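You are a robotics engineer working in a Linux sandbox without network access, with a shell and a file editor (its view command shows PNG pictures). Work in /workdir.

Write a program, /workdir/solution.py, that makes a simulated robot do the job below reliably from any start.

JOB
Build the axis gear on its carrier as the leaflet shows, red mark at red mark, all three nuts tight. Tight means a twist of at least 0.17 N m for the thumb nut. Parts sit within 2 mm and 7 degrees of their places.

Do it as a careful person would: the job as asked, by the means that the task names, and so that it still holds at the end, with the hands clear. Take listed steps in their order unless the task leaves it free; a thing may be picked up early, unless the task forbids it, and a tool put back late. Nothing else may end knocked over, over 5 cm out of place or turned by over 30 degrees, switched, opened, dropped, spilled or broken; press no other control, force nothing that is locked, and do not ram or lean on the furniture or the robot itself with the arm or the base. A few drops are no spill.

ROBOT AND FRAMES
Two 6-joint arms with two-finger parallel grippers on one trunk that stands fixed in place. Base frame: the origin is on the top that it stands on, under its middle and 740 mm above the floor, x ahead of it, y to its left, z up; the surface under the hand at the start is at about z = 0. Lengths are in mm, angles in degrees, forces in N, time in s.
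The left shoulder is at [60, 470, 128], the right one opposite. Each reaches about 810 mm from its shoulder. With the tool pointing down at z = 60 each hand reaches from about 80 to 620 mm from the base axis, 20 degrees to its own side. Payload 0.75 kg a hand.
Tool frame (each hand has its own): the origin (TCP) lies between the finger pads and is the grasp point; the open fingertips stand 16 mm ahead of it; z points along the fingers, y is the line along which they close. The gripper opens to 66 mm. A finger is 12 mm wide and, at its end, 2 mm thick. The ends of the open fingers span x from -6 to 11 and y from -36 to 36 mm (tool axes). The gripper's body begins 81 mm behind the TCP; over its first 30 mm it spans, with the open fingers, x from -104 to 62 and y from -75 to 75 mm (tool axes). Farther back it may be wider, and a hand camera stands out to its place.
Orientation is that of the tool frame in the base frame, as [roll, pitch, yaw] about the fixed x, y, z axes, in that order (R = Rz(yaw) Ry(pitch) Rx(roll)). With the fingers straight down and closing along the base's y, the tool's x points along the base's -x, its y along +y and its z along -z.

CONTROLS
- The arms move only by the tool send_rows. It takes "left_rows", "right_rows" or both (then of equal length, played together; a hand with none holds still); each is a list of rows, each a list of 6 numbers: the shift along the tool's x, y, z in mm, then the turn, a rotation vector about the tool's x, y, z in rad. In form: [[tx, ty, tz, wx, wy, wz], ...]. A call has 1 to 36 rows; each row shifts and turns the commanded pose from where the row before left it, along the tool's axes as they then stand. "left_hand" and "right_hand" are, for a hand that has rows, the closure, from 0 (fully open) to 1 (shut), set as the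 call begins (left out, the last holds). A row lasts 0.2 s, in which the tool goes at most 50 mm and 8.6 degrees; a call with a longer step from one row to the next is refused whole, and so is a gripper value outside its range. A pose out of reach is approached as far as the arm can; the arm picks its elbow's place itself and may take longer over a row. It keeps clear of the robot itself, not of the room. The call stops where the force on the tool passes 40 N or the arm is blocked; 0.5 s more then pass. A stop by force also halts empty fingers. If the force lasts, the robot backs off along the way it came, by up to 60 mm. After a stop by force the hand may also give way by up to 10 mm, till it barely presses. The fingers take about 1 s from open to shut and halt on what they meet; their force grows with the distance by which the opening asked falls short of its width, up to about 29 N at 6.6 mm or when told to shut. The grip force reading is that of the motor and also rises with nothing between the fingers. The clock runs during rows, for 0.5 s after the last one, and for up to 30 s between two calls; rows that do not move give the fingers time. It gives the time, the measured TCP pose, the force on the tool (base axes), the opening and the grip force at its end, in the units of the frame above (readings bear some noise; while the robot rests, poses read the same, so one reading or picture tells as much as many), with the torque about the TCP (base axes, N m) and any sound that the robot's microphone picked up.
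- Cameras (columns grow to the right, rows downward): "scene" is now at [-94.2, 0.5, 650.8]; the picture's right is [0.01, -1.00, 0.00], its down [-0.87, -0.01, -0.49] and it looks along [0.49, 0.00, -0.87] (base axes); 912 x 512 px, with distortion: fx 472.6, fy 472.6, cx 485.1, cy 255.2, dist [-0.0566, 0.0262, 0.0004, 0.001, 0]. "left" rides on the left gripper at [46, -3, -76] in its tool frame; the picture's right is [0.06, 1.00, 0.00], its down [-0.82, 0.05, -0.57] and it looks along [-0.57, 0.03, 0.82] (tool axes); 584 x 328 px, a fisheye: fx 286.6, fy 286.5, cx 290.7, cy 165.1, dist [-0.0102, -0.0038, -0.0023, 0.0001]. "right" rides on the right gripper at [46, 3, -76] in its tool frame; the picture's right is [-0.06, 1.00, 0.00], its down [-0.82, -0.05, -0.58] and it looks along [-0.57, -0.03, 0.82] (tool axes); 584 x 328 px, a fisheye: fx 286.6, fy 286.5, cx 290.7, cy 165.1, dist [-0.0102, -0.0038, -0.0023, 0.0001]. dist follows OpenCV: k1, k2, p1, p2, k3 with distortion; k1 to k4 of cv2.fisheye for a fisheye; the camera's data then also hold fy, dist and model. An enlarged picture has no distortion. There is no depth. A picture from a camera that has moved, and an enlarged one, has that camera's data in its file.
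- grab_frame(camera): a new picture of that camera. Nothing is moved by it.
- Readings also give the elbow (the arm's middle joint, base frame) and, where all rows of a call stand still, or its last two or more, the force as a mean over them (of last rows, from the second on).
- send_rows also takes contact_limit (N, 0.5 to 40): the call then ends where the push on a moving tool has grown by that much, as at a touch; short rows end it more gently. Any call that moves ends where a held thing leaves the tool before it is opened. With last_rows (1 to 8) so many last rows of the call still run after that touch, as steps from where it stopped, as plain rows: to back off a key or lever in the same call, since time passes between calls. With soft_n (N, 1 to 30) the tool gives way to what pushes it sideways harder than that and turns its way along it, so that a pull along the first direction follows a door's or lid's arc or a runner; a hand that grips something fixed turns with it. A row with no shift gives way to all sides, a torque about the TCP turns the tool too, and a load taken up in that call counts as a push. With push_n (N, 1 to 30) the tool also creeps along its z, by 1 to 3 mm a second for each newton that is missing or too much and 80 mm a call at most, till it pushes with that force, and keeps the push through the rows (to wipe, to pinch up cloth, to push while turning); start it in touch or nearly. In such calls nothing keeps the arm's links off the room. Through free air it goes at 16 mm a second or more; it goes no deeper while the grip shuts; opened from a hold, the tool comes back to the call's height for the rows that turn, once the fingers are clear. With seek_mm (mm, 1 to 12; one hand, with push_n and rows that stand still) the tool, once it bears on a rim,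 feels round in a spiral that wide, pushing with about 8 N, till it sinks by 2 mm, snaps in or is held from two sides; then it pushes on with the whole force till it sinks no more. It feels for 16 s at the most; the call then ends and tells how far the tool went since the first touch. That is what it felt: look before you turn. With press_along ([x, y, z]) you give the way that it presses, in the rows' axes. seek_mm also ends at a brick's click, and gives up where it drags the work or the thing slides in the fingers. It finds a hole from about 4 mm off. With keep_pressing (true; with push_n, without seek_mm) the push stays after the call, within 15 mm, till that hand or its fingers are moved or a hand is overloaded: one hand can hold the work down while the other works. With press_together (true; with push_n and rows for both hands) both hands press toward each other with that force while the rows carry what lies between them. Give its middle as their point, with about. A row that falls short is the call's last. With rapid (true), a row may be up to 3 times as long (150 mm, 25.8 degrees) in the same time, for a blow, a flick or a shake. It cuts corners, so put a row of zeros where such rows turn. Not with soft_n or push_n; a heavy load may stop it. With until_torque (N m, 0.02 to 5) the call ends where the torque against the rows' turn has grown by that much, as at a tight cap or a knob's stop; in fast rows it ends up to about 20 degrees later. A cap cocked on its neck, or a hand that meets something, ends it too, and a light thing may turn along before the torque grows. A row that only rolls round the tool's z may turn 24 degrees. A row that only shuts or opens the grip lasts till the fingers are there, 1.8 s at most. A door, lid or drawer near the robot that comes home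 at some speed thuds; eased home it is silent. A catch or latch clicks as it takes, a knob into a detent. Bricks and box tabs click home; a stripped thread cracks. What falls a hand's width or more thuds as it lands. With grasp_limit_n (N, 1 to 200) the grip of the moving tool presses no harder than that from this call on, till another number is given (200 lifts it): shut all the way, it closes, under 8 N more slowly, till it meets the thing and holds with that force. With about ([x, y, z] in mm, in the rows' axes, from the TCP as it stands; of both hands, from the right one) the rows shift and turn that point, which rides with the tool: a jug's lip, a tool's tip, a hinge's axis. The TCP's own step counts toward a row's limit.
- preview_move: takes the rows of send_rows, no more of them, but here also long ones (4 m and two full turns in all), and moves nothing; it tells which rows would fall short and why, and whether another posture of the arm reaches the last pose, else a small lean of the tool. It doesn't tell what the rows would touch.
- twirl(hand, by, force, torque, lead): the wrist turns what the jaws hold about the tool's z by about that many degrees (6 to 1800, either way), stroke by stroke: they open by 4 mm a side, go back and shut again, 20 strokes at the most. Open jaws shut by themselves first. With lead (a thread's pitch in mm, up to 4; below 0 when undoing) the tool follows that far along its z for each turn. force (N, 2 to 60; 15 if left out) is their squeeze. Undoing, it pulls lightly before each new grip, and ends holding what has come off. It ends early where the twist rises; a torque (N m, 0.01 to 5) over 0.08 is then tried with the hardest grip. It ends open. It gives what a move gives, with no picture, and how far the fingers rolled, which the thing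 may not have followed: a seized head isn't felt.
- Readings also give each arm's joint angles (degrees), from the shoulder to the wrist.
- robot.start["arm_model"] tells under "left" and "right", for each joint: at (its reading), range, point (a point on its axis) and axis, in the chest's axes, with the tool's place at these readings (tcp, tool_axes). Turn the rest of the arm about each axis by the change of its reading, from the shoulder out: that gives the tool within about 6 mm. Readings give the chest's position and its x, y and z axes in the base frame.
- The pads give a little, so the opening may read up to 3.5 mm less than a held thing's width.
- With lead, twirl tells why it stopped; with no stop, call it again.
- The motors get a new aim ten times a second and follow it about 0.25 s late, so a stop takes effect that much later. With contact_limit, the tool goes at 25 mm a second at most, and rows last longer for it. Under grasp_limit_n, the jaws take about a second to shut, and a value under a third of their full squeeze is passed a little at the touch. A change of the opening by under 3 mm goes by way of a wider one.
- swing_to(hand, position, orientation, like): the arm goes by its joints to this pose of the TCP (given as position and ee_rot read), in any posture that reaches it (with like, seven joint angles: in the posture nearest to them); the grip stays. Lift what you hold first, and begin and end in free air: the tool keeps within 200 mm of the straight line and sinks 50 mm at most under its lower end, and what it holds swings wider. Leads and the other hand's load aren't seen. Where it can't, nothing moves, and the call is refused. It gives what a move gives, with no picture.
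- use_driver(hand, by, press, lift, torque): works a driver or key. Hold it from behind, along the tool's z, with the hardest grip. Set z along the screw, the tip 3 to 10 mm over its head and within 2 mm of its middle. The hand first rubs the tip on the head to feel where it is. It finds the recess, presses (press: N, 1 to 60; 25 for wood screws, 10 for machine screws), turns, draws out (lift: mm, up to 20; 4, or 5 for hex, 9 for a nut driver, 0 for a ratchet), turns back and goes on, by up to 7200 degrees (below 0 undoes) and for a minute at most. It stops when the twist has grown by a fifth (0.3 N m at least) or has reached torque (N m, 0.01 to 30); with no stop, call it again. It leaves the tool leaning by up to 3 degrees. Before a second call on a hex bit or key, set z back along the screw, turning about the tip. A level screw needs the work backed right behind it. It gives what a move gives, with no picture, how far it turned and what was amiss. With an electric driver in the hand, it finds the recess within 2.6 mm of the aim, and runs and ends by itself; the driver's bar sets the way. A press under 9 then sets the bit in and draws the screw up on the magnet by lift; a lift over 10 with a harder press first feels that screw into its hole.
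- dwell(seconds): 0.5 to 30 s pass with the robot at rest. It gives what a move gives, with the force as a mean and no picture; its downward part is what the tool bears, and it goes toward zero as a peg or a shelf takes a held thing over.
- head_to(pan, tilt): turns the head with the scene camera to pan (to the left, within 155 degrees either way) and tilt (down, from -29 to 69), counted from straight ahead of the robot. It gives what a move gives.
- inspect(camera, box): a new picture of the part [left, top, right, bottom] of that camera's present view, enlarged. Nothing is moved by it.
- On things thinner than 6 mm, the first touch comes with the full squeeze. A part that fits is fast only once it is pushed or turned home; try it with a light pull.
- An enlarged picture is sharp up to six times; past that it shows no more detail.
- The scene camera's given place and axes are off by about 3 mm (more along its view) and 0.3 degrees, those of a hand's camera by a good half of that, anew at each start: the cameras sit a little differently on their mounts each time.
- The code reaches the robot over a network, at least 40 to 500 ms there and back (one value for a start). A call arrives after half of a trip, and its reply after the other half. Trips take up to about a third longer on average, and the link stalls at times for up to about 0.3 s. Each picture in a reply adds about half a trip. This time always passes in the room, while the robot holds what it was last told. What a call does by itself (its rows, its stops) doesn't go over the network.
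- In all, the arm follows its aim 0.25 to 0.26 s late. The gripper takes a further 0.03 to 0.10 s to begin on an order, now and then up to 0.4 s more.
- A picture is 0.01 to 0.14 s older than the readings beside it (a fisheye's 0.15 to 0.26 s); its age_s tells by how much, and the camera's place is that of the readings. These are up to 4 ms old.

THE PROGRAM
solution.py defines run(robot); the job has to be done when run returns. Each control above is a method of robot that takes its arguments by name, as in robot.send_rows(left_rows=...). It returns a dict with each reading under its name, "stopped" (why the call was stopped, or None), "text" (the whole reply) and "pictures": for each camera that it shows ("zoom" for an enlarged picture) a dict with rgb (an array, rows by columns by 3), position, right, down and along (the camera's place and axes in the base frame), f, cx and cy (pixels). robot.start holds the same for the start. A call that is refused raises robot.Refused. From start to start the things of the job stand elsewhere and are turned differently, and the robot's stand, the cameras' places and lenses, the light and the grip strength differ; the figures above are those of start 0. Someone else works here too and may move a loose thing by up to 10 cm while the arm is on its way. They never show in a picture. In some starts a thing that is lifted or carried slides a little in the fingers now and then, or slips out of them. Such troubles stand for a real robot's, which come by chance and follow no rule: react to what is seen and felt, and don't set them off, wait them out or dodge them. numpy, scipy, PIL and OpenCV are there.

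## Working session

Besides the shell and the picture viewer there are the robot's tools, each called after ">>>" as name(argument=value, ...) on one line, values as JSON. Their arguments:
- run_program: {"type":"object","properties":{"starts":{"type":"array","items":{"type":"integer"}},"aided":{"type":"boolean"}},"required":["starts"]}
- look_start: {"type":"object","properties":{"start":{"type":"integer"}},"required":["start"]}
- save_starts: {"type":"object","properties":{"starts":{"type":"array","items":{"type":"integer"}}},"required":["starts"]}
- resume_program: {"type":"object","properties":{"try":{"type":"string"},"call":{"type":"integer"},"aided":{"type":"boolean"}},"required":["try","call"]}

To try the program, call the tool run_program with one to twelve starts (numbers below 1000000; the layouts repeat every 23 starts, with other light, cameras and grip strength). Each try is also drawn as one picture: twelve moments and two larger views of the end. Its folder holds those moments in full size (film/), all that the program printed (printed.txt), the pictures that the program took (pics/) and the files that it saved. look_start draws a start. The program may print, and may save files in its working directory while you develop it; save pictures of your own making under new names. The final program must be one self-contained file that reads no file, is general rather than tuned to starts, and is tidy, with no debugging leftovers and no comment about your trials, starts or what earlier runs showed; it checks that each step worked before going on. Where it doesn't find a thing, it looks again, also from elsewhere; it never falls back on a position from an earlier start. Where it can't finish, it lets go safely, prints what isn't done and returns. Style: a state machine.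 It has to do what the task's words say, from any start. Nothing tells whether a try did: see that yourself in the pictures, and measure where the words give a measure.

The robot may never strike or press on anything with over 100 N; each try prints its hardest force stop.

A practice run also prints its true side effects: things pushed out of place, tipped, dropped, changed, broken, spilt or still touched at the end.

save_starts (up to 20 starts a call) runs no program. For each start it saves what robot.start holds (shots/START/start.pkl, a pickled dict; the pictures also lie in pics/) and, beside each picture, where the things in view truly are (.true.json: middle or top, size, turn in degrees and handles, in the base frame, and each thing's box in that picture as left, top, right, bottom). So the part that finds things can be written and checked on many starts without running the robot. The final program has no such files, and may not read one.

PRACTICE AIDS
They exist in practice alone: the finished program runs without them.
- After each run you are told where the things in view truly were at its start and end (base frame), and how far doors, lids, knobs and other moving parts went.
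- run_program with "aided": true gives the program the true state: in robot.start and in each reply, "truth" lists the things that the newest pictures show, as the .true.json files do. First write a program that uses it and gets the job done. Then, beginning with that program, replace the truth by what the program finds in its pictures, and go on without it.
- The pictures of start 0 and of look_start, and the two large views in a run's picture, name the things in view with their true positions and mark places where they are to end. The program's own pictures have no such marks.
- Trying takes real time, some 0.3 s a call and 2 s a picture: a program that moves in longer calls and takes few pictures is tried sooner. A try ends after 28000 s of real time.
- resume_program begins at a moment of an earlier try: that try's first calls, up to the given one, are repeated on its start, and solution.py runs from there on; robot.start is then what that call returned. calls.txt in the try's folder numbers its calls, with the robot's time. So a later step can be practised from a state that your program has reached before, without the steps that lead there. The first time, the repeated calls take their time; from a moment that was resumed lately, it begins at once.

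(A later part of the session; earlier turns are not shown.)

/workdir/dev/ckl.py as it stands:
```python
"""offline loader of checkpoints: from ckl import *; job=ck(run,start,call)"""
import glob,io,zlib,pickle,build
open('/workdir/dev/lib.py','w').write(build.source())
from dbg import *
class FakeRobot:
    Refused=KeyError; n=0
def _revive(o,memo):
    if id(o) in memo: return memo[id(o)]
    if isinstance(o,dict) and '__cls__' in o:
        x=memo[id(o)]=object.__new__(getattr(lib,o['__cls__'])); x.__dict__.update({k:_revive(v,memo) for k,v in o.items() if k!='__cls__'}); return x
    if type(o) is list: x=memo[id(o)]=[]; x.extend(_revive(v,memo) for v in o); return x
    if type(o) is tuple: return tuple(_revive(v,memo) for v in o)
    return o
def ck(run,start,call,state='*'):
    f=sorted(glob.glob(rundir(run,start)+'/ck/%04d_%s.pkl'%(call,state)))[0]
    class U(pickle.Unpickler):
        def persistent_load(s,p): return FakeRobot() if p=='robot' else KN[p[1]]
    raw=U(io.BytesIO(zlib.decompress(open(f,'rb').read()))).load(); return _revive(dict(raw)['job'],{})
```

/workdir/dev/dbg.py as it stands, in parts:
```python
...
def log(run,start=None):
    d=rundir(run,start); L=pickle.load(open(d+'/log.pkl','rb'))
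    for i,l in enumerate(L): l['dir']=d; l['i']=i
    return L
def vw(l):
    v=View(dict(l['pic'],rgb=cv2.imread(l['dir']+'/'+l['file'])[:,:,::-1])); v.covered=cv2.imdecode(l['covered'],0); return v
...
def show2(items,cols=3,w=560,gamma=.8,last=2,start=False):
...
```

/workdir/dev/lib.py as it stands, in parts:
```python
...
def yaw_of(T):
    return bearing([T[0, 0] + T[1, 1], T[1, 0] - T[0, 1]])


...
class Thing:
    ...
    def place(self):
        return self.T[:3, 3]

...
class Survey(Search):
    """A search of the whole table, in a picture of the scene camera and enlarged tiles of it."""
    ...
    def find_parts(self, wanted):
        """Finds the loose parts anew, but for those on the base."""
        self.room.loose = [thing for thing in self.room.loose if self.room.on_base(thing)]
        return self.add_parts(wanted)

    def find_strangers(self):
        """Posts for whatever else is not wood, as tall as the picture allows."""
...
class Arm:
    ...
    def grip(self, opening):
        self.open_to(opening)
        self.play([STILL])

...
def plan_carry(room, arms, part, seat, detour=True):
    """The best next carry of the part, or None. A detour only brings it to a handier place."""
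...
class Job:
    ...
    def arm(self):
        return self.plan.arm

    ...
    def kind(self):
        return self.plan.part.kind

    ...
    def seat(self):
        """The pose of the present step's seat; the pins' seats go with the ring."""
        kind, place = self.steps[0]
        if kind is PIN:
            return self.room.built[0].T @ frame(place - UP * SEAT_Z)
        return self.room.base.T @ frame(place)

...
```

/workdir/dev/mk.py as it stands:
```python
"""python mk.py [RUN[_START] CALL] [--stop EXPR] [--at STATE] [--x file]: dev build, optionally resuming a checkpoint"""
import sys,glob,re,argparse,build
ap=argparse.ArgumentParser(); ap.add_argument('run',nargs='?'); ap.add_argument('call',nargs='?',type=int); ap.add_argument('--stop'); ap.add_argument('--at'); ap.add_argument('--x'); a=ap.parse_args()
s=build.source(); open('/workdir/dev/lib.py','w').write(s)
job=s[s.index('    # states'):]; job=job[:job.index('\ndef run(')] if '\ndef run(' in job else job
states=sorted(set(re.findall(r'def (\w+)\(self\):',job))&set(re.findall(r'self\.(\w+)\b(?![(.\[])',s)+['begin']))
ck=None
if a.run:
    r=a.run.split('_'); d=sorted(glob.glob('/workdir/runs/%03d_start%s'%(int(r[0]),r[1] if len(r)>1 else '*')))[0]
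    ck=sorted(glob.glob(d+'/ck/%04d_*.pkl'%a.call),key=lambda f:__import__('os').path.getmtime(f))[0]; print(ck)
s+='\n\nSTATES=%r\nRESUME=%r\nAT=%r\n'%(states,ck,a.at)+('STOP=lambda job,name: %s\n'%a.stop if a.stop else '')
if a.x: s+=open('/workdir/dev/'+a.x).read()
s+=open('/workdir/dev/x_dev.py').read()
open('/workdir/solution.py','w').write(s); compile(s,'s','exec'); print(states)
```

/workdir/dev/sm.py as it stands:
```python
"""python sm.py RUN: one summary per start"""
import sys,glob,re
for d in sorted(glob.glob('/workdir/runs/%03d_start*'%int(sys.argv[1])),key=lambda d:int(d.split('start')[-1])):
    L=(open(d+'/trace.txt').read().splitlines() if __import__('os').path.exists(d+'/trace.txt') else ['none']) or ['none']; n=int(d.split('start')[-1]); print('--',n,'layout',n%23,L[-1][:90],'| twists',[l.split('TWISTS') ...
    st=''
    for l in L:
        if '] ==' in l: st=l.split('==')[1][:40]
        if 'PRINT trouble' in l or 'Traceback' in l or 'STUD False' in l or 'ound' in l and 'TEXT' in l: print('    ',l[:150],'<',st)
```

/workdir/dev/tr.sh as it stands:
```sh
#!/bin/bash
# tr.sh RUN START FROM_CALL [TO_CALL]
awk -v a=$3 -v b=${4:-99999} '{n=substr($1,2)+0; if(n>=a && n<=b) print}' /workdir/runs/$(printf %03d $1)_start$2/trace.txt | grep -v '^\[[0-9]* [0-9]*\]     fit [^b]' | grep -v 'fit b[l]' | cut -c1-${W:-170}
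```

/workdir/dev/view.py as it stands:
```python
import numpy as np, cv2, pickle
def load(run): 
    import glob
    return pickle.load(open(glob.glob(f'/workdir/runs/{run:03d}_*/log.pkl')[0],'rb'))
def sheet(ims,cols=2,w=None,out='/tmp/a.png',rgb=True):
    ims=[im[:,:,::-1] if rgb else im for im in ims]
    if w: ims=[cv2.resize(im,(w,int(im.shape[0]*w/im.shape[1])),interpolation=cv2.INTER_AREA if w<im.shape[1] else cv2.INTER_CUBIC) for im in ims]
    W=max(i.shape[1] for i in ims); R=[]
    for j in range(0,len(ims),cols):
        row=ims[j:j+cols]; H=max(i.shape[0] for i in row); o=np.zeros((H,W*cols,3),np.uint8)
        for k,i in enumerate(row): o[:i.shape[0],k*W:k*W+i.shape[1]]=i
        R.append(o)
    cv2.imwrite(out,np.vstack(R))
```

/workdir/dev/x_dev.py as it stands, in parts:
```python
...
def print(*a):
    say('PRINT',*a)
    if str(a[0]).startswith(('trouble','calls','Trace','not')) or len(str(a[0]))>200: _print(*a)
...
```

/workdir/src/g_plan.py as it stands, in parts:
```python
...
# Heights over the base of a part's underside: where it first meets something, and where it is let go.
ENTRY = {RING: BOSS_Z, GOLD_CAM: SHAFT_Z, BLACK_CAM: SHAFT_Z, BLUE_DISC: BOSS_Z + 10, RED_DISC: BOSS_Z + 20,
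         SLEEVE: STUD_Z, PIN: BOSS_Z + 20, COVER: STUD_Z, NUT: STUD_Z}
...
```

```bash
cd /workdir/dev; python -c "
from dbg import *
show2([(24,120,[23]),(23,120,[23])],2,560)
"; ./tr.sh 24 120 53 80 | grep -v 'fit base' | head -30; grep -n "ring" ../runs/024_start120/printed.txt | head; tail -30 ../runs/024_start120/calls.txt | head -3
```

```text
[53 90]   look 23
[53 90]     best ring share 0.05 n 496 [ 0.23  0.06 -0.07 -0.    0.    1.17] rivals 
[53 90] PRINT trouble: the ring is not where it was
[53 90] == recover ring
[54 92]   grip 36 -> 35.9 0.1
[54 92] == survey ring
[69 96]   FOUND blue disc 358 193 0 s0.95 | red disc 460 351 0 s0.93 | ring 137 258 0 s0.87 | gold cam 192 103 0 s0.87 | black cam 106 348 0 s0.84 | cover 549 -283 0 s0.8
[69 96] == calibrate ring
[69 96] == search ring
[69 96] == choose ring
[69 96] == approach ring left lean 0 cost 8.5  ring [136.77 257.96   0.  ]
[72 135]   look 37
[72 135]     best ring share 0.50 n 502 [-0.2   0.53 -0.24 -0.04  0.03 -0.38] rivals 
[72 135] == grasp ring
[73 138]   miss [ 1.83 -0.33  1.47] dq [-0.41 -0.05 -0.33  0.09  0.47 -0.32] F [ 1.5 -1.2  1.7]
[74 141]   miss [-0.77 -1.66 -0.94] dq [ 0.37  0.24 -0.05 -0.25 -0.43  0.69] F [ 1.  -1.1  2.3]
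[75 144]   miss [-0.47  0.12 -0.45] dq [ 0.13 -0.07  0.21 -0.08 -0.32  0.16] F [ 0.8 -1.1  2.7]
[76 146]   grip 0 -> 26.7 21.9
[76 146] == bring ring
[79 153]   look 38
[79 153]     best ring share 0.56 n 424 [-1.65  1.15 -0.16  0.66 -0.23  0.24] rivals 
[79 153] == insert ring
[80 156]   miss [-1.21  0.83 -5.28] dq [ 0.14  0.31  0.48 -0.19 -0.46  0.24] F [ 1.1  0.3 -1.3]
1:trouble: the ring is not where it was
60 98.1 s inspect
61 98.5 s inspect
62 99.0 s inspect
```

View /tmp/a.png

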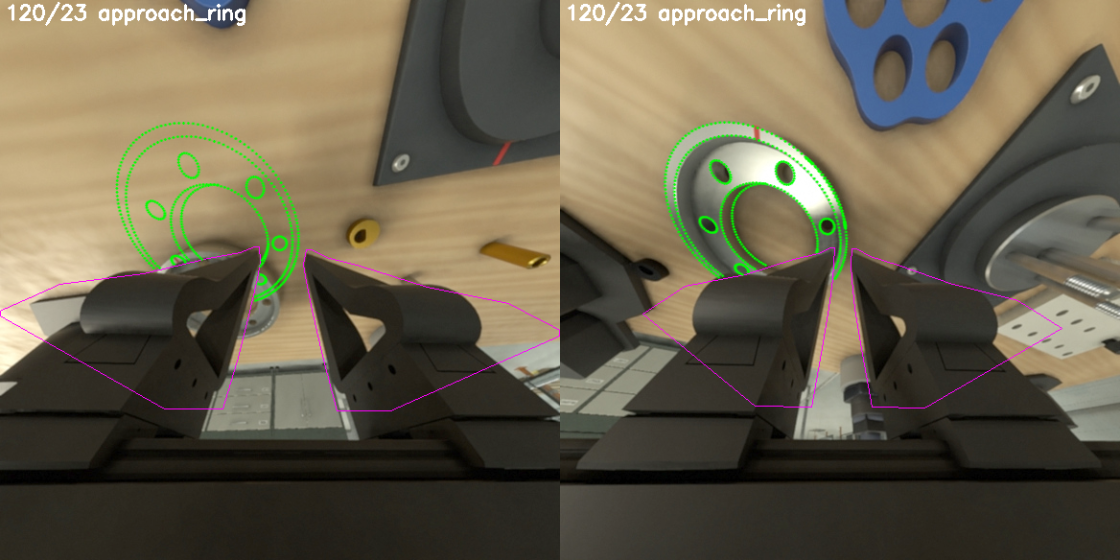

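```bash
cd /workdir/dev; sed -i 's/^ENTRY = {RING: BOSS_Z, GOLD_CAM: SHAFT_Z, BLACK_CAM: SHAFT_Z, BLUE_DISC: BOSS_Z + 10, RED_DISC: BOSS_Z + 20,/ENTRY = {RING: BOSS_Z + 1.3, GOLD_CAM: SHAFT_Z, BLACK_CAM: SHAFT_Z, BLUE_DISC: BOSS_Z + 10, RED_DISC: BOSS_Z + 20,/' ../src/g_plan.py; grep -n "^ENTRY" ../src/g_plan.py; cat t41.py; cat t20.py; cat t23.py
```

```text
75:ENTRY = {RING: BOSS_Z + 1.3, GOLD_CAM: SHAFT_Z, BLACK_CAM: SHAFT_Z, BLUE_DISC: BOSS_Z + 10, RED_DISC: BOSS_Z + 20,
from ckl import *
L=log(21,130); job=ck(21,130,576,'*'); room=job.room
V=[vw(L[i]) for i in range(150,163)]
room.camera_error=np.eye(4)   # logged views are corrected already
S=Survey(room,V[0],V[1:])
k=LYING_NUT; print(k.radius,k.height)
yaws=np.arange(0,k.period,min(30,300/k.radius))
ims=[]
for view,places in zip(S.views,S.shares):
    places=places[coloured(view,k.colour,places+k.face[0])]
    places=places[coloured(view,k.colour,places[:,None]+k.face[::2]).mean(1)>.55]
    near=places[norm(places-[165,0,0])<40]
    if len(near):
        print(len(places),len(near),near.mean(0))
        for sc,T in sweep(view,k.body,spun(frame(),yaws),places,1.5,count=8,apart=k.radius*1.5):
            print('  %.2f'%sc,T[:3,3],yaw_of(T))
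            if norm(T[:2,3]-[165,0])<30:
                n=sweep(view,k.body,spun(T,yaws),spots(6,1),1); print('   near',n[0][0],n[0][1][:3,3],yaw_of(n[0][1]))
                fit=Fit([view],k.body,n[0][1],[3,3,.3,.1,.1,8],widths=(1.5,.7)); print('   fit',fit.share,fit.T[:3,3],yaw_of(fit.T),sweep(view,k.body,[upright(fit.T,0)],spots(0,1),1))
                f6=Fit([view],k.body,n[0][1],[3,3,3,.1,15,8],widths=(2,1.5,.7,.4)); print('   fit6',f6.share,step_between(fit.T,f6.T))
                px=view.project(T[:3,3]).astype(int)*4
                for F in (fit,f6): ims.append(draw(view,k.body,F.T,zoom=4)[px[1]-250:px[1]+250,px[0]-250:px[0]+250])
sheet(ims,4,400)
from dbg import *
import sys,time,os
def pics(run,start,first):
    d=rundir(run,start); out=[]
    for k in range(first,first+13):
        f=glob.glob(d+'/pics/%03d_*.png'%k)[0]; j=json.load(open(f[:-3]+'json')); j['rgb']=cv2.imread(f)[:,:,::-1]; out.append(View(j))
    return out
def rep(room,found): print('  ',' | '.join('%s %.0f %.0f s%.2f'%(t.kind.name,*t.place[:2],t.score) for t in room.loose if t.kind in FALLEN or t.kind is NUT or t.score<.6),'n',len(room.loose),'|| rest',' '.join('%s %.0f %.0f %.2f'%(t.kind.name,*t.place[:2],t.score) for t in sorted(found,key=lambda t:-t.score) if not any(map(t.clashes,room.loose)))[:200])
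W=[k for k,_ in STEPS]
for a in sys.argv[1:]:
    room=Room(); t=time.time()
    if a=='x': V=pics(15,4,128)
    elif a[0]=='d': V=[vw(l) for l in log(15,int(a[1:])) if l['tag'].startswith('after')][:13]
    else: V=[View(p) for p in pickle.load(open(f'/workdir/runs/009_start{a}/pics.pkl','rb'))]
    S=Survey(room,V[0],V[1:]); f=S.find_parts(W); S.find_strangers(); print(a,'%.0fs'%(time.time()-t)); rep(room,f)
    pickle.dump(([(t.kind.name,t.T) for t in [room.base]],[(t.kind.name,t.T) for t in room.fixtures],[(t.kind.name,t.T) for t in room.loose],room.strangers),open(f'/tmp/room_{a}.pkl','wb'))
from t22 import *
job=Job(R()); job.room=room=load_room('d5')
for arm in job.arms: arm.wall=620 if arm.side=='right' else 900; arm.aim=arm.solve(parking(arm))
job.steps=job.steps[-3:]; seat=job.seat()
for kind in [FALLEN[int(a)] for a in sys.argv[1:]]:
  res=[]
  for p in ([157,116],[120,155],[400,-150],[150,-250],[420,150],[250,-330],[300,300],[130,0],[450,-50]):
    row=''
    for yaw in range(0,360,45) if kind.period else [0]:
        if yaw>=kind.period>0: break
        part=Thing(kind,frame([*p,0],yaw=yaw)); keep=room.loose; room.loose=[t for t in keep if norm(t.place-part.place)>70]+[part]
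        t=time.time(); plan=plan_carry(room,job.arms,part,seat); room.loose=keep
        row+=' %s(%.0fs)'%('%.0f'%plan.cost+'=+'[plan.rest.kind is not kind] if plan else '--',time.time()-t)
    print(kind.name,p,row,flush=True)
```

```bash
cd /workdir/dev; cat > t48.py <<'E'
from ckl import *
import time
L=log(21,130); job=ck(21,130,576,'*'); room=job.room
for a in job.arms: a.mishaps=[]; a.off_centre=0.
V=[vw(L[i]) for i in range(150,163)]
room.camera_error=np.eye(4)
S=Survey(room,V[0],V[1:]); f=S.find_parts([k for k,_ in job.steps]); S.find_strangers()
print([(t.kind.name,t.place.round(),round(yaw_of(t.T)),round(t.score,2)) for t in room.loose]); print([(t.kind.name,t.place.round(),round(t.score,2)) for t in sorted(f,key=lambda t:-t.score)][:8])
for p in room.loose:
    t=time.time(); plan=plan_carry(room,job.arms,p,job.seat()); print(p.kind.name,plan and (plan.arm.side,plan.grip.lean,round(plan.cost,1),plan.rest and (plan.rest.kind.name,plan.rest.place)),'%.0fs'%(time.time()-t))
E
python t48.py
```

```text
[('slanting thumb nut', array([163.,   3.,   0.]), 6, np.float64(0.51))]
[('slanting thumb nut', array([163.,   3.,   0.]), np.float64(0.51)), ('slanting thumb nut', array([163.,   3.,   0.]), np.float64(0.51))]
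slanting thumb nut ('right', 0, np.float64(13.0), ('slanting thumb nut', array([ 420., -330.,    0.]))) 2s
```

```bash
cd /workdir/dev; python mk.py; df -h /workdir | tail -1; free -m | head -2
```

```text
['approach', 'begin', 'bring', 'calibrate', 'check', 'choose', 'finish', 'grasp', 'insert', 'let_go', 'recover', 'release', 'screw', 'search', 'set_down', 'survey', 'tighten']
/dev/vda        252G  5.5G   76G   7% /
               total        used        free      shared  buff/cache   available
Mem:            3984         396        3365          13         468        3588
```

>>> run_program(starts=[139,141,142,144,148,153,158,159])

```text
start 139: the program ran to its end; ended at 1018 s after 561 calls; force stops 0; side effects: none; picture: runs/025_start139/film.png
truly, at the start (base frame, mm): pin ring middle [193.0, 273.0, 13.0], turned 95.0 degrees; gold cam middle [140.0, 120.0, 5.0], turned 96.0 degrees; blue disc middle [282.0, 463.0, 5.0], turned 27.0 degrees; black cam middle [464.0, 166.0, 5.0], turned 16.0 degrees; red disc middle [474.0, 395.0, 5.0], turned 81.0 degrees; ring pin middle [204.0, 17.0, 24.0], turned 24.0 degrees; ring pin middle [416.0, -257.0, 24.0], turned -58.0 degrees; ring pin middle [181.0, 73.0, 24.0], turned 60.0 degrees; ring pin middle [196.0, -337.0, 24.0], turned -132.0 degrees; ring pin middle [456.0, -202.0, 24.0], turned -95.0 degrees; ring pin middle [427.0, 70.0, 24.0], turned 114.0 degrees; ring pin middle [173.0, -262.0, 24.0], turned -95.0 degrees; roller sleeve middle [353.0, -300.0, 17.0], turned -7.0 degrees; roller sleeve middle [104.0, -153.0, 17.0], turned 44.0 degrees; roller sleeve middle [123.0, 35.0, 17.0], turned 97.0 degrees; carrier cover middle [284.0, -385.0, 11.0], turned -160.0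 degrees
truly, at the end (base frame, mm): pin ring middle [305.0, 70.0, 31.0], turned -90.0 degrees; gold cam middle [305.0, 67.0, 37.0], turned -89.0 degrees; blue disc middle [305.0, 67.0, 37.0], turned 30.0 degrees; black cam middle [305.0, 73.0, 47.0], turned -89.0 degrees; red disc middle [305.0, 73.0, 47.0], turned 30.0 degrees; ring pin middle [306.0, 18.0, 42.0], turned 27.0 degrees; ring pin middle [254.0, 82.0, 42.0], turned 139.0 degrees; ring pin middle [356.0, 82.0, 42.0], turned 121.0 degrees; ring pin middle [264.0, 37.0, 42.0], turned 166.0 degrees; ring pin middle [327.0, 117.0, 42.0], turned -62.0 degrees; ring pin middle [346.0, 38.0, 42.0], turned 101.0 degrees; ring pin middle [282.0, 117.0, 42.0], turned 133.0 degrees; roller sleeve middle [291.0, 46.0, 49.0], turned 27.0 degrees; roller sleeve middle [291.0, 95.0, 49.0], turned 75.0 degrees; roller sleeve middle [333.0, 70.0, 49.0], turned 126.0 degrees; carrier cover middle [301.0, 76.0, 77.0], turned 30.0 degrees
trouble: the thumb nut sits badly
calls 561 real 1698 s left 0

start 141: the program ran to its end; ended at 1089 s after 624 calls; force stops 0; side effects: none; picture: runs/025_start141/film.png
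truly, at the start (base frame, mm): pin ring middle [137.0, 146.0, 13.0], turned 69.0 degrees; gold cam middle [448.0, 239.0, 5.0], turned 162.0 degrees; blue disc middle [283.0, 388.0, 5.0], turned -77.0 degrees; black cam middle [598.0, 228.0, 5.0], turned 78.0 degrees; red disc middle [455.0, 382.0, 5.0], turned 150.0 degrees; ring pin middle [461.0, 177.0, 24.0], turned 20.0 degrees; ring pin middle [443.0, -234.0, 24.0], turned 46.0 degrees; ring pin middle [469.0, -104.0, 24.0], turned 55.0 degrees; ring pin middle [76.0, -96.0, 24.0], turned -36.0 degrees; ring pin middle [383.0, -204.0, 24.0], turned -46.0 degrees; ring pin middle [395.0, -108.0, 24.0], turned 159.0 degrees; ring pin middle [166.0, -68.0, 24.0], turned -72.0 degrees; roller sleeve middle [434.0, 28.0, 17.0], turned -9.0 degrees; roller sleeve middle [497.0, -303.0, 17.0], turned -47.0 degrees; roller sleeve middle [392.0, -263.0, 17.0], turned 128.0 degrees; carrier cover middle [180.0, -5.0, 11.0], turned 96.0 degrees
truly, at the end (base frame, mm): pin ring middle [305.0, 20.0, 31.0], turned -89.0 degrees; gold cam middle [305.0, 17.0, 37.0], turned -90.0 degrees; blue disc middle [305.0, 17.0, 37.0], turned -90.0 degrees; black cam middle [305.0, 23.0, 47.0], turned -88.0 degrees; red disc middle [305.0, 23.0, 47.0], turned 89.0 degrees; ring pin middle [356.0, 32.0, 42.0], turned 102.0 degrees; ring pin middle [265.0, -13.0, 42.0], turned 57.0 degrees; ring pin middle [346.0, -12.0, 42.0], turned 86.0 degrees; ring pin middle [281.0, 66.0, 42.0], turned 20.0 degrees; ring pin middle [254.0, 31.0, 42.0], turned -32.0 degrees; ring pin middle [305.0, -32.0, 42.0], turned -169.0 degrees; ring pin middle [327.0, 67.0, 42.0], turned -85.0 degrees; roller sleeve middle [333.0, 20.0, 49.0], turned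 4.0 degrees; roller sleeve middle [291.0, -4.0, 49.0], turned 43.0 degrees; roller sleeve middle [291.0, 45.0, 49.0], turned -171.0 degrees; carrier cover middle [302.0, 14.0, 77.0], turned 150.0 degrees
trouble: the red disc is not where it was
trouble: the thumb nut sits badly
trouble: the thumb nut sits badly
calls 624 real 1915 s left 0

start 142: the program ran to its end; ended at 952 s after 547 calls; force stops 1, the hardest at 42 N; side effects: none; picture: runs/025_start142/film.png
truly, at the start (base frame, mm): pin ring middle [89.0, 275.0, 13.0], turned 96.0 degrees; gold cam middle [97.0, -50.0, 5.0], turned 161.0 degrees; blue disc middle [229.0, 420.0, 5.0], turned -5.0 degrees; black cam middle [278.0, 212.0, 5.0], turned -122.0 degrees; red disc middle [377.0, 435.0, 5.0], turned 138.0 degrees; ring pin middle [214.0, 268.0, 24.0], turned -36.0 degrees; ring pin middle [376.0, -282.0, 24.0], turned -123.0 degrees; ring pin middle [442.0, 25.0, 24.0], turned -90.0 degrees; ring pin middle [196.0, 191.0, 24.0], turned 145.0 degrees; ring pin middle [102.0, -206.0, 24.0], turned 118.0 degrees; ring pin middle [86.0, 67.0, 24.0], turned 42.0 degrees; ring pin middle [328.0, -91.0, 24.0], turned -28.0 degrees; roller sleeve middle [383.0, 133.0, 17.0], turned 78.0 degrees; roller sleeve middle [88.0, 130.0, 17.0], turned 125.0 degrees; roller sleeve middle [306.0, -323.0, 17.0], turned 116.0 degrees; carrier cover middle [411.0, -186.0, 11.0], turned -56.0 degrees
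truly, at the end (base frame, mm): pin ring middle [255.0, 70.0, 31.0], turned -89.0 degrees; blue disc middle [255.0, 67.0, 37.0], turned -90.0 degrees; black cam middle [255.0, 73.0, 47.0], turned -90.0 degrees; red disc middle [255.0, 73.0, 47.0], turned 89.0 degrees; ring pin middle [277.0, 117.0, 42.0], turned -50.0 degrees; ring pin middle [215.0, 37.0, 42.0], turned 13.0 degrees; ring pin middle [296.0, 38.0, 42.0], turned -106.0 degrees; ring pin middle [306.0, 82.0, 42.0], turned -168.0 degrees; ring pin middle [204.0, 80.0, 42.0], turned 105.0 degrees; ring pin middle [232.0, 116.0, 42.0], turned -48.0 degrees; ring pin middle [256.0, 18.0, 42.0], turned 17.0 degrees; roller sleeve middle [283.0, 70.0, 49.0], turned 78.0 degrees; roller sleeve middle [241.0, 94.0, 49.0], turned 140.0 degrees; roller sleeve middle [241.0, 46.0, 49.0], turned 163.0 degrees; carrier cover middle [262.0, 70.0, 77.0], turned -90.0 degrees; thumb nut middle [283.0, 70.0, 86.0], turned 0.0 degrees
trouble: the left arm fell short: stopped in row 9 (left hand): the force on the tool passed its limit at 42 N (the readings are from after the stop); the commanded pose is now the measured one
calls 547 real 1740 s left 0

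start 144: the program ran to its end; ended at 957 s after 571 calls; force stops 0; side effects: none; picture: runs/025_start144/film.png
truly, at the start (base frame, mm): pin ring middle [163.0, 66.0, 13.0], turned 171.0 degrees; gold cam middle [391.0, 61.0, 5.0], turned 74.0 degrees; blue disc middle [163.0, 285.0, 5.0], turned 64.0 degrees; black cam middle [318.0, 53.0, 5.0], turned 164.0 degrees; red disc middle [386.0, 265.0, 5.0], turned -24.0 degrees; ring pin middle [550.0, -352.0, 24.0], turned 2.0 degrees; ring pin middle [375.0, -205.0, 24.0], turned 3.0 degrees; ring pin middle [136.0, -102.0, 24.0], turned -178.0 degrees; ring pin middle [426.0, -443.0, 24.0], turned -12.0 degrees; ring pin middle [177.0, -123.0, 24.0], turned -162.0 degrees; ring pin middle [447.0, -31.0, 24.0], turned -96.0 degrees; ring pin middle [446.0, -364.0, 24.0], turned 128.0 degrees; roller sleeve middle [384.0, -389.0, 17.0], turned -18.0 degrees; roller sleeve middle [373.0, -285.0, 17.0], turned -58.0 degrees; roller sleeve middle [132.0, -264.0, 17.0], turned -27.0 degrees; carrier cover middle [431.0, -282.0, 11.0], turned -92.0 degrees
truly, at the end (base frame, mm): pin ring middle [305.0, -80.0, 31.0], turned -90.0 degrees; gold cam middle [305.0, -83.0, 37.0], turned -88.0 degrees; blue disc middle [305.0, -83.0, 37.0], turned 90.0 degrees; black cam middle [305.0, -77.0, 47.0], turned -87.0 degrees; red disc middle [305.0, -77.0, 47.0], turned -30.0 degrees; ring pin middle [255.0, -68.0, 42.0], turned 79.0 degrees; ring pin middle [305.0, -132.0, 42.0], turned 36.0 degrees; ring pin middle [328.0, -33.0, 42.0], turned 162.0 degrees; ring pin middle [265.0, -112.0, 42.0], turned 16.0 degrees; ring pin middle [356.0, -68.0, 42.0], turned -176.0 degrees; ring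 pin middle [346.0, -112.0, 42.0], turned -86.0 degrees; ring pin middle [282.0, -33.0, 42.0], turned -171.0 degrees; roller sleeve middle [291.0, -104.0, 49.0], turned 27.0 degrees; roller sleeve middle [333.0, -80.0, 49.0], turned -42.0 degrees; roller sleeve middle [291.0, -55.0, 49.0], turned -27.0 degrees; carrier cover middle [312.0, -80.0, 77.0], turned -90.0 degrees
trouble: the gold cam is not where it was
trouble: the thumb nut sits badly
trouble: the thumb nut sits badly
calls 571 real 1634 s left 0

start 148: the program ran to its end; ended at 1116 s after 605 calls; force stops 0; side effects: none; picture: runs/025_start148/film.png
truly, at the start (base frame, mm): pin ring middle [329.0, 184.0, 13.0], turned -81.0 degrees; gold cam middle [148.0, -74.0, 5.0], turned 3.0 degrees; blue disc middle [67.0, 148.0, 5.0], turned -174.0 degrees; black cam middle [170.0, 171.0, 5.0], turned 30.0 degrees; red disc middle [302.0, 378.0, 5.0], turned -2.0 degrees; ring pin middle [240.0, -120.0, 24.0], turned 147.0 degrees; ring pin middle [386.0, -353.0, 24.0], turned 63.0 degrees; ring pin middle [179.0, -318.0, 24.0], turned 151.0 degrees; ring pin middle [376.0, -153.0, 24.0], turned 32.0 degrees; ring pin middle [367.0, -201.0, 24.0], turned 20.0 degrees; ring pin middle [175.0, -126.0, 24.0], turned -119.0 degrees; ring pin middle [430.0, -413.0, 24.0], turned 11.0 degrees; roller sleeve middle [424.0, -168.0, 17.0], turned -123.0 degrees; roller sleeve middle [173.0, 37.0, 17.0], turned 149.0 degrees; roller sleeve middle [477.0, -40.0, 17.0], turned 26.0 degrees; carrier cover middle [469.0, -322.0, 11.0], turned 21.0 degrees
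truly, at the end (base frame, mm): pin ring middle [305.0, -30.0, 31.0], turned -90.0 degrees; gold cam middle [305.0, -33.0, 37.0], turned -92.0 degrees; blue disc middle [305.0, -33.0, 37.0], turned -150.0 degrees; black cam middle [305.0, -27.0, 47.0], turned -95.0 degrees; red disc middle [305.0, -27.0, 47.0], turned -34.0 degrees; ring pin middle [305.0, -82.0, 42.0], turned 159.0 degrees; ring pin middle [254.0, -18.0, 42.0], turned 111.0 degrees; ring pin middle [282.0, 17.0, 42.0], turned -162.0 degrees; ring pin middle [346.0, -62.0, 42.0], turned 47.0 degrees; ring pin middle [356.0, -18.0, 42.0], turned 19.0 degrees; ring pin middle [328.0, 17.0, 42.0], turned -133.0 degrees; ring pin middle [265.0, -62.0, 42.0], turned 33.0 degrees; roller sleeve middle [291.0, -54.0, 49.0], turned -108.0 degrees; roller sleeve middle [291.0, -5.0, 49.0], turned 153.0 degrees; roller sleeve middle [333.0, -30.0, 49.0], turned 14.0 degrees; carrier cover middle [301.0, -24.0, 77.0], turned 30.0 degrees
trouble: the thumb nut sits badly
trouble: the thumb nut sits badly
trouble: the thumb nut sits badly
trouble: the thumb nut sits badly
calls 605 real 1898 s left 0

start 153: the program ran to its end; ended at 1452 s after 724 calls; force stops 0; side effects: none; picture: runs/025_start153/film.png
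truly, at the start (base frame, mm): pin ring middle [123.0, 143.0, 13.0], turned 65.0 degrees; gold cam middle [363.0, 150.0, 5.0], turned 80.0 degrees; blue disc middle [243.0, 329.0, 5.0], turned 5.0 degrees; black cam middle [416.0, 399.0, 5.0], turned 159.0 degrees; red disc middle [388.0, 250.0, 5.0], turned -113.0 degrees; ring pin middle [72.0, -284.0, 24.0], turned -64.0 degrees; ring pin middle [322.0, -334.0, 24.0], turned -25.0 degrees; ring pin middle [429.0, 69.0, 24.0], turned -88.0 degrees; ring pin middle [184.0, -37.0, 24.0], turned -166.0 degrees; ring pin middle [175.0, 18.0, 24.0], turned -91.0 degrees; ring pin middle [473.0, -222.0, 24.0], turned 136.0 degrees; ring pin middle [377.0, -90.0, 24.0], turned -117.0 degrees; roller sleeve middle [116.0, -260.0, 17.0], turned -176.0 degrees; roller sleeve middle [100.0, -222.0, 17.0], turned 95.0 degrees; roller sleeve middle [167.0, -348.0, 17.0], turned 38.0 degrees; carrier cover middle [446.0, -131.0, 11.0], turned 167.0 degrees
truly, at the end (base frame, mm): pin ring middle [305.0, 20.0, 31.0], turned -90.0 degrees; gold cam middle [305.0, 17.0, 37.0], turned -90.0 degrees; blue disc middle [305.0, 18.0, 37.0], turned -90.0 degrees; black cam middle [305.0, 23.0, 47.0], turned -89.0 degrees; red disc middle [305.0, 23.0, 47.0], turned -150.0 degrees; ring pin middle [254.0, 31.0, 42.0], turned 28.0 degrees; ring pin middle [264.0, -12.0, 42.0], turned -10.0 degrees; ring pin middle [346.0, -12.0, 42.0], turned -102.0 degrees; ring pin middle [328.0, 67.0, 42.0], turned -152.0 degrees; ring pin middle [355.0, 32.0, 42.0], turned -12.0 degrees; ring pin middle [282.0, 67.0, 42.0], turned -152.0 degrees; ring pin middle [305.0, -32.0, 42.0], turned -88.0 degrees; roller sleeve middle [291.0, 44.0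, 49.0], turned -163.0 degrees; roller sleeve middle [333.0, 20.0, 49.0], turned 36.0 degrees; roller sleeve middle [291.0, -4.0, 49.0], turned 53.0 degrees; carrier cover middle [302.0, 14.0, 77.0], turned 150.0 degrees
trouble: the thumb nut is not where it was
trouble: the thumb nut is not where it was
trouble: the thumb nut is not where it was
trouble: the thumb nut sits badly
trouble: no thumb nut can be taken
trouble: the slanting thumb nut is not where it was
calls 724 real 2294 s left 0

start 158: the program ran to its end; ended at 1212 s after 628 calls; force stops 0; side effects: none; picture: runs/025_start158/film.png
truly, at the start (base frame, mm): pin ring middle [257.0, 205.0, 13.0], turned 169.0 degrees; gold cam middle [111.0, 99.0, 5.0], turned -22.0 degrees; blue disc middle [439.0, 184.0, 5.0], turned 127.0 degrees; black cam middle [579.0, 305.0, 5.0], turned 75.0 degrees; red disc middle [319.0, 383.0, 5.0], turned 2.0 degrees; ring pin middle [412.0, -114.0, 24.0], turned -178.0 degrees; ring pin middle [503.0, -166.0, 24.0], turned 133.0 degrees; ring pin middle [454.0, -17.0, 24.0], turned 48.0 degrees; ring pin middle [398.0, -144.0, 24.0], turned 144.0 degrees; ring pin middle [102.0, -152.0, 24.0], turned -123.0 degrees; ring pin middle [352.0, -328.0, 24.0], turned -169.0 degrees; ring pin middle [174.0, 92.0, 24.0], turned 159.0 degrees; roller sleeve middle [191.0, 47.0, 17.0], turned 135.0 degrees; roller sleeve middle [397.0, -284.0, 17.0], turned 98.0 degrees; roller sleeve middle [142.0, -338.0, 17.0], turned -64.0 degrees; carrier cover middle [141.0, -73.0, 11.0], turned -26.0 degrees
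truly, at the end (base frame, mm): pin ring middle [305.0, 20.0, 31.0], turned -90.0 degrees; gold cam middle [305.0, 17.0, 37.0], turned -86.0 degrees; blue disc middle [305.0, 17.0, 37.0], turned 91.0 degrees; black cam middle [305.0, 23.0, 47.0], turned -90.0 degrees; red disc middle [305.0, 23.0, 47.0], turned -30.0 degrees; ring pin middle [305.0, -32.0, 42.0], turned -140.0 degrees; ring pin middle [254.0, 32.0, 42.0], turned 152.0 degrees; ring pin middle [346.0, -13.0, 42.0], turned 65.0 degrees; ring pin middle [356.0, 31.0, 42.0], turned -35.0 degrees; ring pin middle [283.0, 67.0, 42.0], turned -93.0 degrees; ring pin middle [264.0, -12.0, 42.0], turned -153.0 degrees; ring pin middle [328.0, 67.0, 42.0], turned 175.0 degrees; roller sleeve middle [333.0, 20.0, 49.0], turned 168.0 degrees; roller sleeve middle [291.0, 44.0, 49.0], turned 159.0 degrees; roller sleeve middle [291.0, -4.0, 49.0], turned -64.0 degrees; carrier cover middle [302.0, 26.0, 77.0], turned 30.0 degrees
trouble: the left arm fell short: stopped in row 10 (left hand): the held thing left the tool; the commanded pose is now the measured one
trouble: the left arm fell short: stopped in row 12 (left hand): the held thing left the tool; the commanded pose is now the measured one
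trouble: the thumb nut sits badly
calls 628 real 1930 s left 0

start 159: the program ran to its end; ended at 1239 s after 696 calls; force stops 0; side effects: none; picture: runs/025_start159/film.png
truly, at the start (base frame, mm): pin ring middle [181.0, 221.0, 13.0], turned 12.0 degrees; gold cam middle [327.0, 357.0, 5.0], turned 129.0 degrees; blue disc middle [201.0, 441.0, 5.0], turned 105.0 degrees; black cam middle [387.0, 231.0, 5.0], turned -114.0 degrees; red disc middle [434.0, 382.0, 5.0], turned -70.0 degrees; ring pin middle [442.0, 35.0, 24.0], turned 173.0 degrees; ring pin middle [485.0, -246.0, 24.0], turned -166.0 degrees; ring pin middle [430.0, -150.0, 24.0], turned -178.0 degrees; ring pin middle [387.0, -84.0, 24.0], turned 148.0 degrees; ring pin middle [381.0, -121.0, 24.0], turned -18.0 degrees; ring pin middle [467.0, -87.0, 24.0], turned 171.0 degrees; ring pin middle [378.0, -357.0, 24.0], turned -34.0 degrees; roller sleeve middle [550.0, -214.0, 17.0], turned 49.0 degrees; roller sleeve middle [411.0, -235.0, 17.0], turned -142.0 degrees; roller sleeve middle [421.0, -83.0, 17.0], turned -4.0 degrees; carrier cover middle [159.0, 56.0, 11.0], turned -85.0 degrees
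truly, at the end (base frame, mm): 
trouble: the left arm fell short: stopped in row 8 (left hand): the held thing left the tool; the commanded pose is now the measured one
trouble: the left arm fell short: stopped in row 11 (left hand): the held thing left the tool; the commanded pose is now the measured one
trouble: the thumb nut sits badly
calls 696 real 2057 s left 0
```

```bash
cd /workdir/dev; python sm.py 25; ls ../runs/025_start159
```

```text
-- 139 layout 1 [561 1018] PRINT calls 561 real 1698 s left 0 | twists ['[0.24]', '[0.2]', '[0.17 0.12 0.11]', '[0.19 0.17 0.16]'] relays 2
     [538 976] PRINT trouble: the thumb nut sits badly <  check thumb nut
-- 141 layout 3 [624 1088] PRINT calls 624 real 1915 s left 0 | twists ['[0.07 0.05 0.05]', '[0.29]', '[0.08 0.08 0.09]', '[0.19 0.14 0.14]', '[0.24]'] relays 3
     [137 222] PRINT trouble: the red disc is not where it was <  approach red disc left lean 0 cost 5.6 
     [461 773] PRINT trouble: the thumb nut sits badly <  check thumb nut
     [545 930] PRINT trouble: the thumb nut sits badly <  check thumb nut
-- 142 layout 4 [547 952] PRINT calls 547 real 1740 s left 0 | twists ['[0.24]', '[0.28]', '[0.02 0.03 0.18]'] relays 2
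     [51 76] PRINT trouble: the left arm fell short: stopped in row 9 (left hand): the force on the tool passed its limit at 42 N (the readings are from af <  grasp ring
-- 144 layout 6 [571 957] PRINT calls 571 real 1634 s left 0 | twists ['[0.22]', '[0.02 0.07 0.02]', '[0.03 0.07 0.3 ]', '[0.01 0.03 0.03]', '[0.01 0.03 0.32]'] relays 0
     [70 106] PRINT trouble: the gold cam is not where it was <  approach gold cam right lean -20 cost 8
     [452 720] PRINT trouble: the thumb nut sits badly <  check thumb nut
     [535 879] PRINT trouble: the thumb nut sits badly <  check thumb nut
-- 148 layout 10 [605 1116] PRINT calls 605 real 1898 s left 0 | twists ['[0.11 0.11 0.1 ]', '[0.14 0.27]', '[0.11 0.11 0.08]', '[0.29]', '[0.1  0.1  0.06]', '[0.08 0.07 0.12]', '[0.06 0.09 0.36]'] relays 0
     [391 663] PRINT trouble: the thumb nut sits badly <  check thumb nut
     [471 849] PRINT trouble: the thumb nut sits badly <  check thumb nut
     [543 996] PRINT trouble: the thumb nut sits badly <  check thumb nut
     [574 1058] PRINT trouble: the thumb nut sits badly <  check thumb nut
-- 153 layout 15 [724 1452] PRINT calls 724 real 2294 s left 0 | twists ['[0.31]', '[0.04 0.05 0.04]', '[0.35]', '[0.29]'] relays 5
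     [409 822] PRINT trouble: the thumb nut is not where it was <  approach thumb nut right lean 0 cost 7.
     [428 858] PRINT trouble: the thumb nut is not where it was <  approach thumb nut left lean 0 cost 6.9
     [447 895] PRINT trouble: the thumb nut is not where it was <  approach thumb nut left lean -10 cost 7
     [542 1106] PRINT trouble: the thumb nut sits badly <  check thumb nut
     [560 1139] PRINT trouble: no thumb nut can be taken <  choose thumb nut
     [628 1249] PRINT trouble: the slanting thumb nut is not where it was <  approach thumb nut right lean -25 cost 
-- 158 layout 20 [628 1212] PRINT calls 628 real 1930 s left 0 | twists ['[0.28]', '[0.28]', '[0.07 0.08 0.05]', '[0.26]'] relays 3
     [74 127] PRINT trouble: the left arm fell short: stopped in row 10 (left hand): the held thing left the tool; the commanded pose is now the measured o <  bring gold cam
     [154 282] PRINT trouble: the left arm fell short: stopped in row 12 (left hand): the held thing left the tool; the commanded pose is now the measured  <  bring red disc
     [604 1171] PRINT trouble: the thumb nut sits badly <  check thumb nut
-- 159 layout 21 [696 1239] PRINT calls 696 real 2057 s left 0 | twists ['[0.23]', '[0.23]', '[0.07 0.1  0.09]', '[0.29]'] relays 4
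     [92 148] PRINT trouble: the left arm fell short: stopped in row 8 (left hand): the held thing left the tool; the commanded pose is now the measured on <  bring blue disc
     [253 429] PRINT trouble: the left arm fell short: stopped in row 11 (left hand): the held thing left the tool; the commanded pose is now the measured  <  bring pin
     [672 1198] PRINT trouble: the thumb nut sits badly <  check thumb nut
calls.txt
ck
film
film.png
log.pkl
pics
printed.txt
solution.py
trace.txt
v
```

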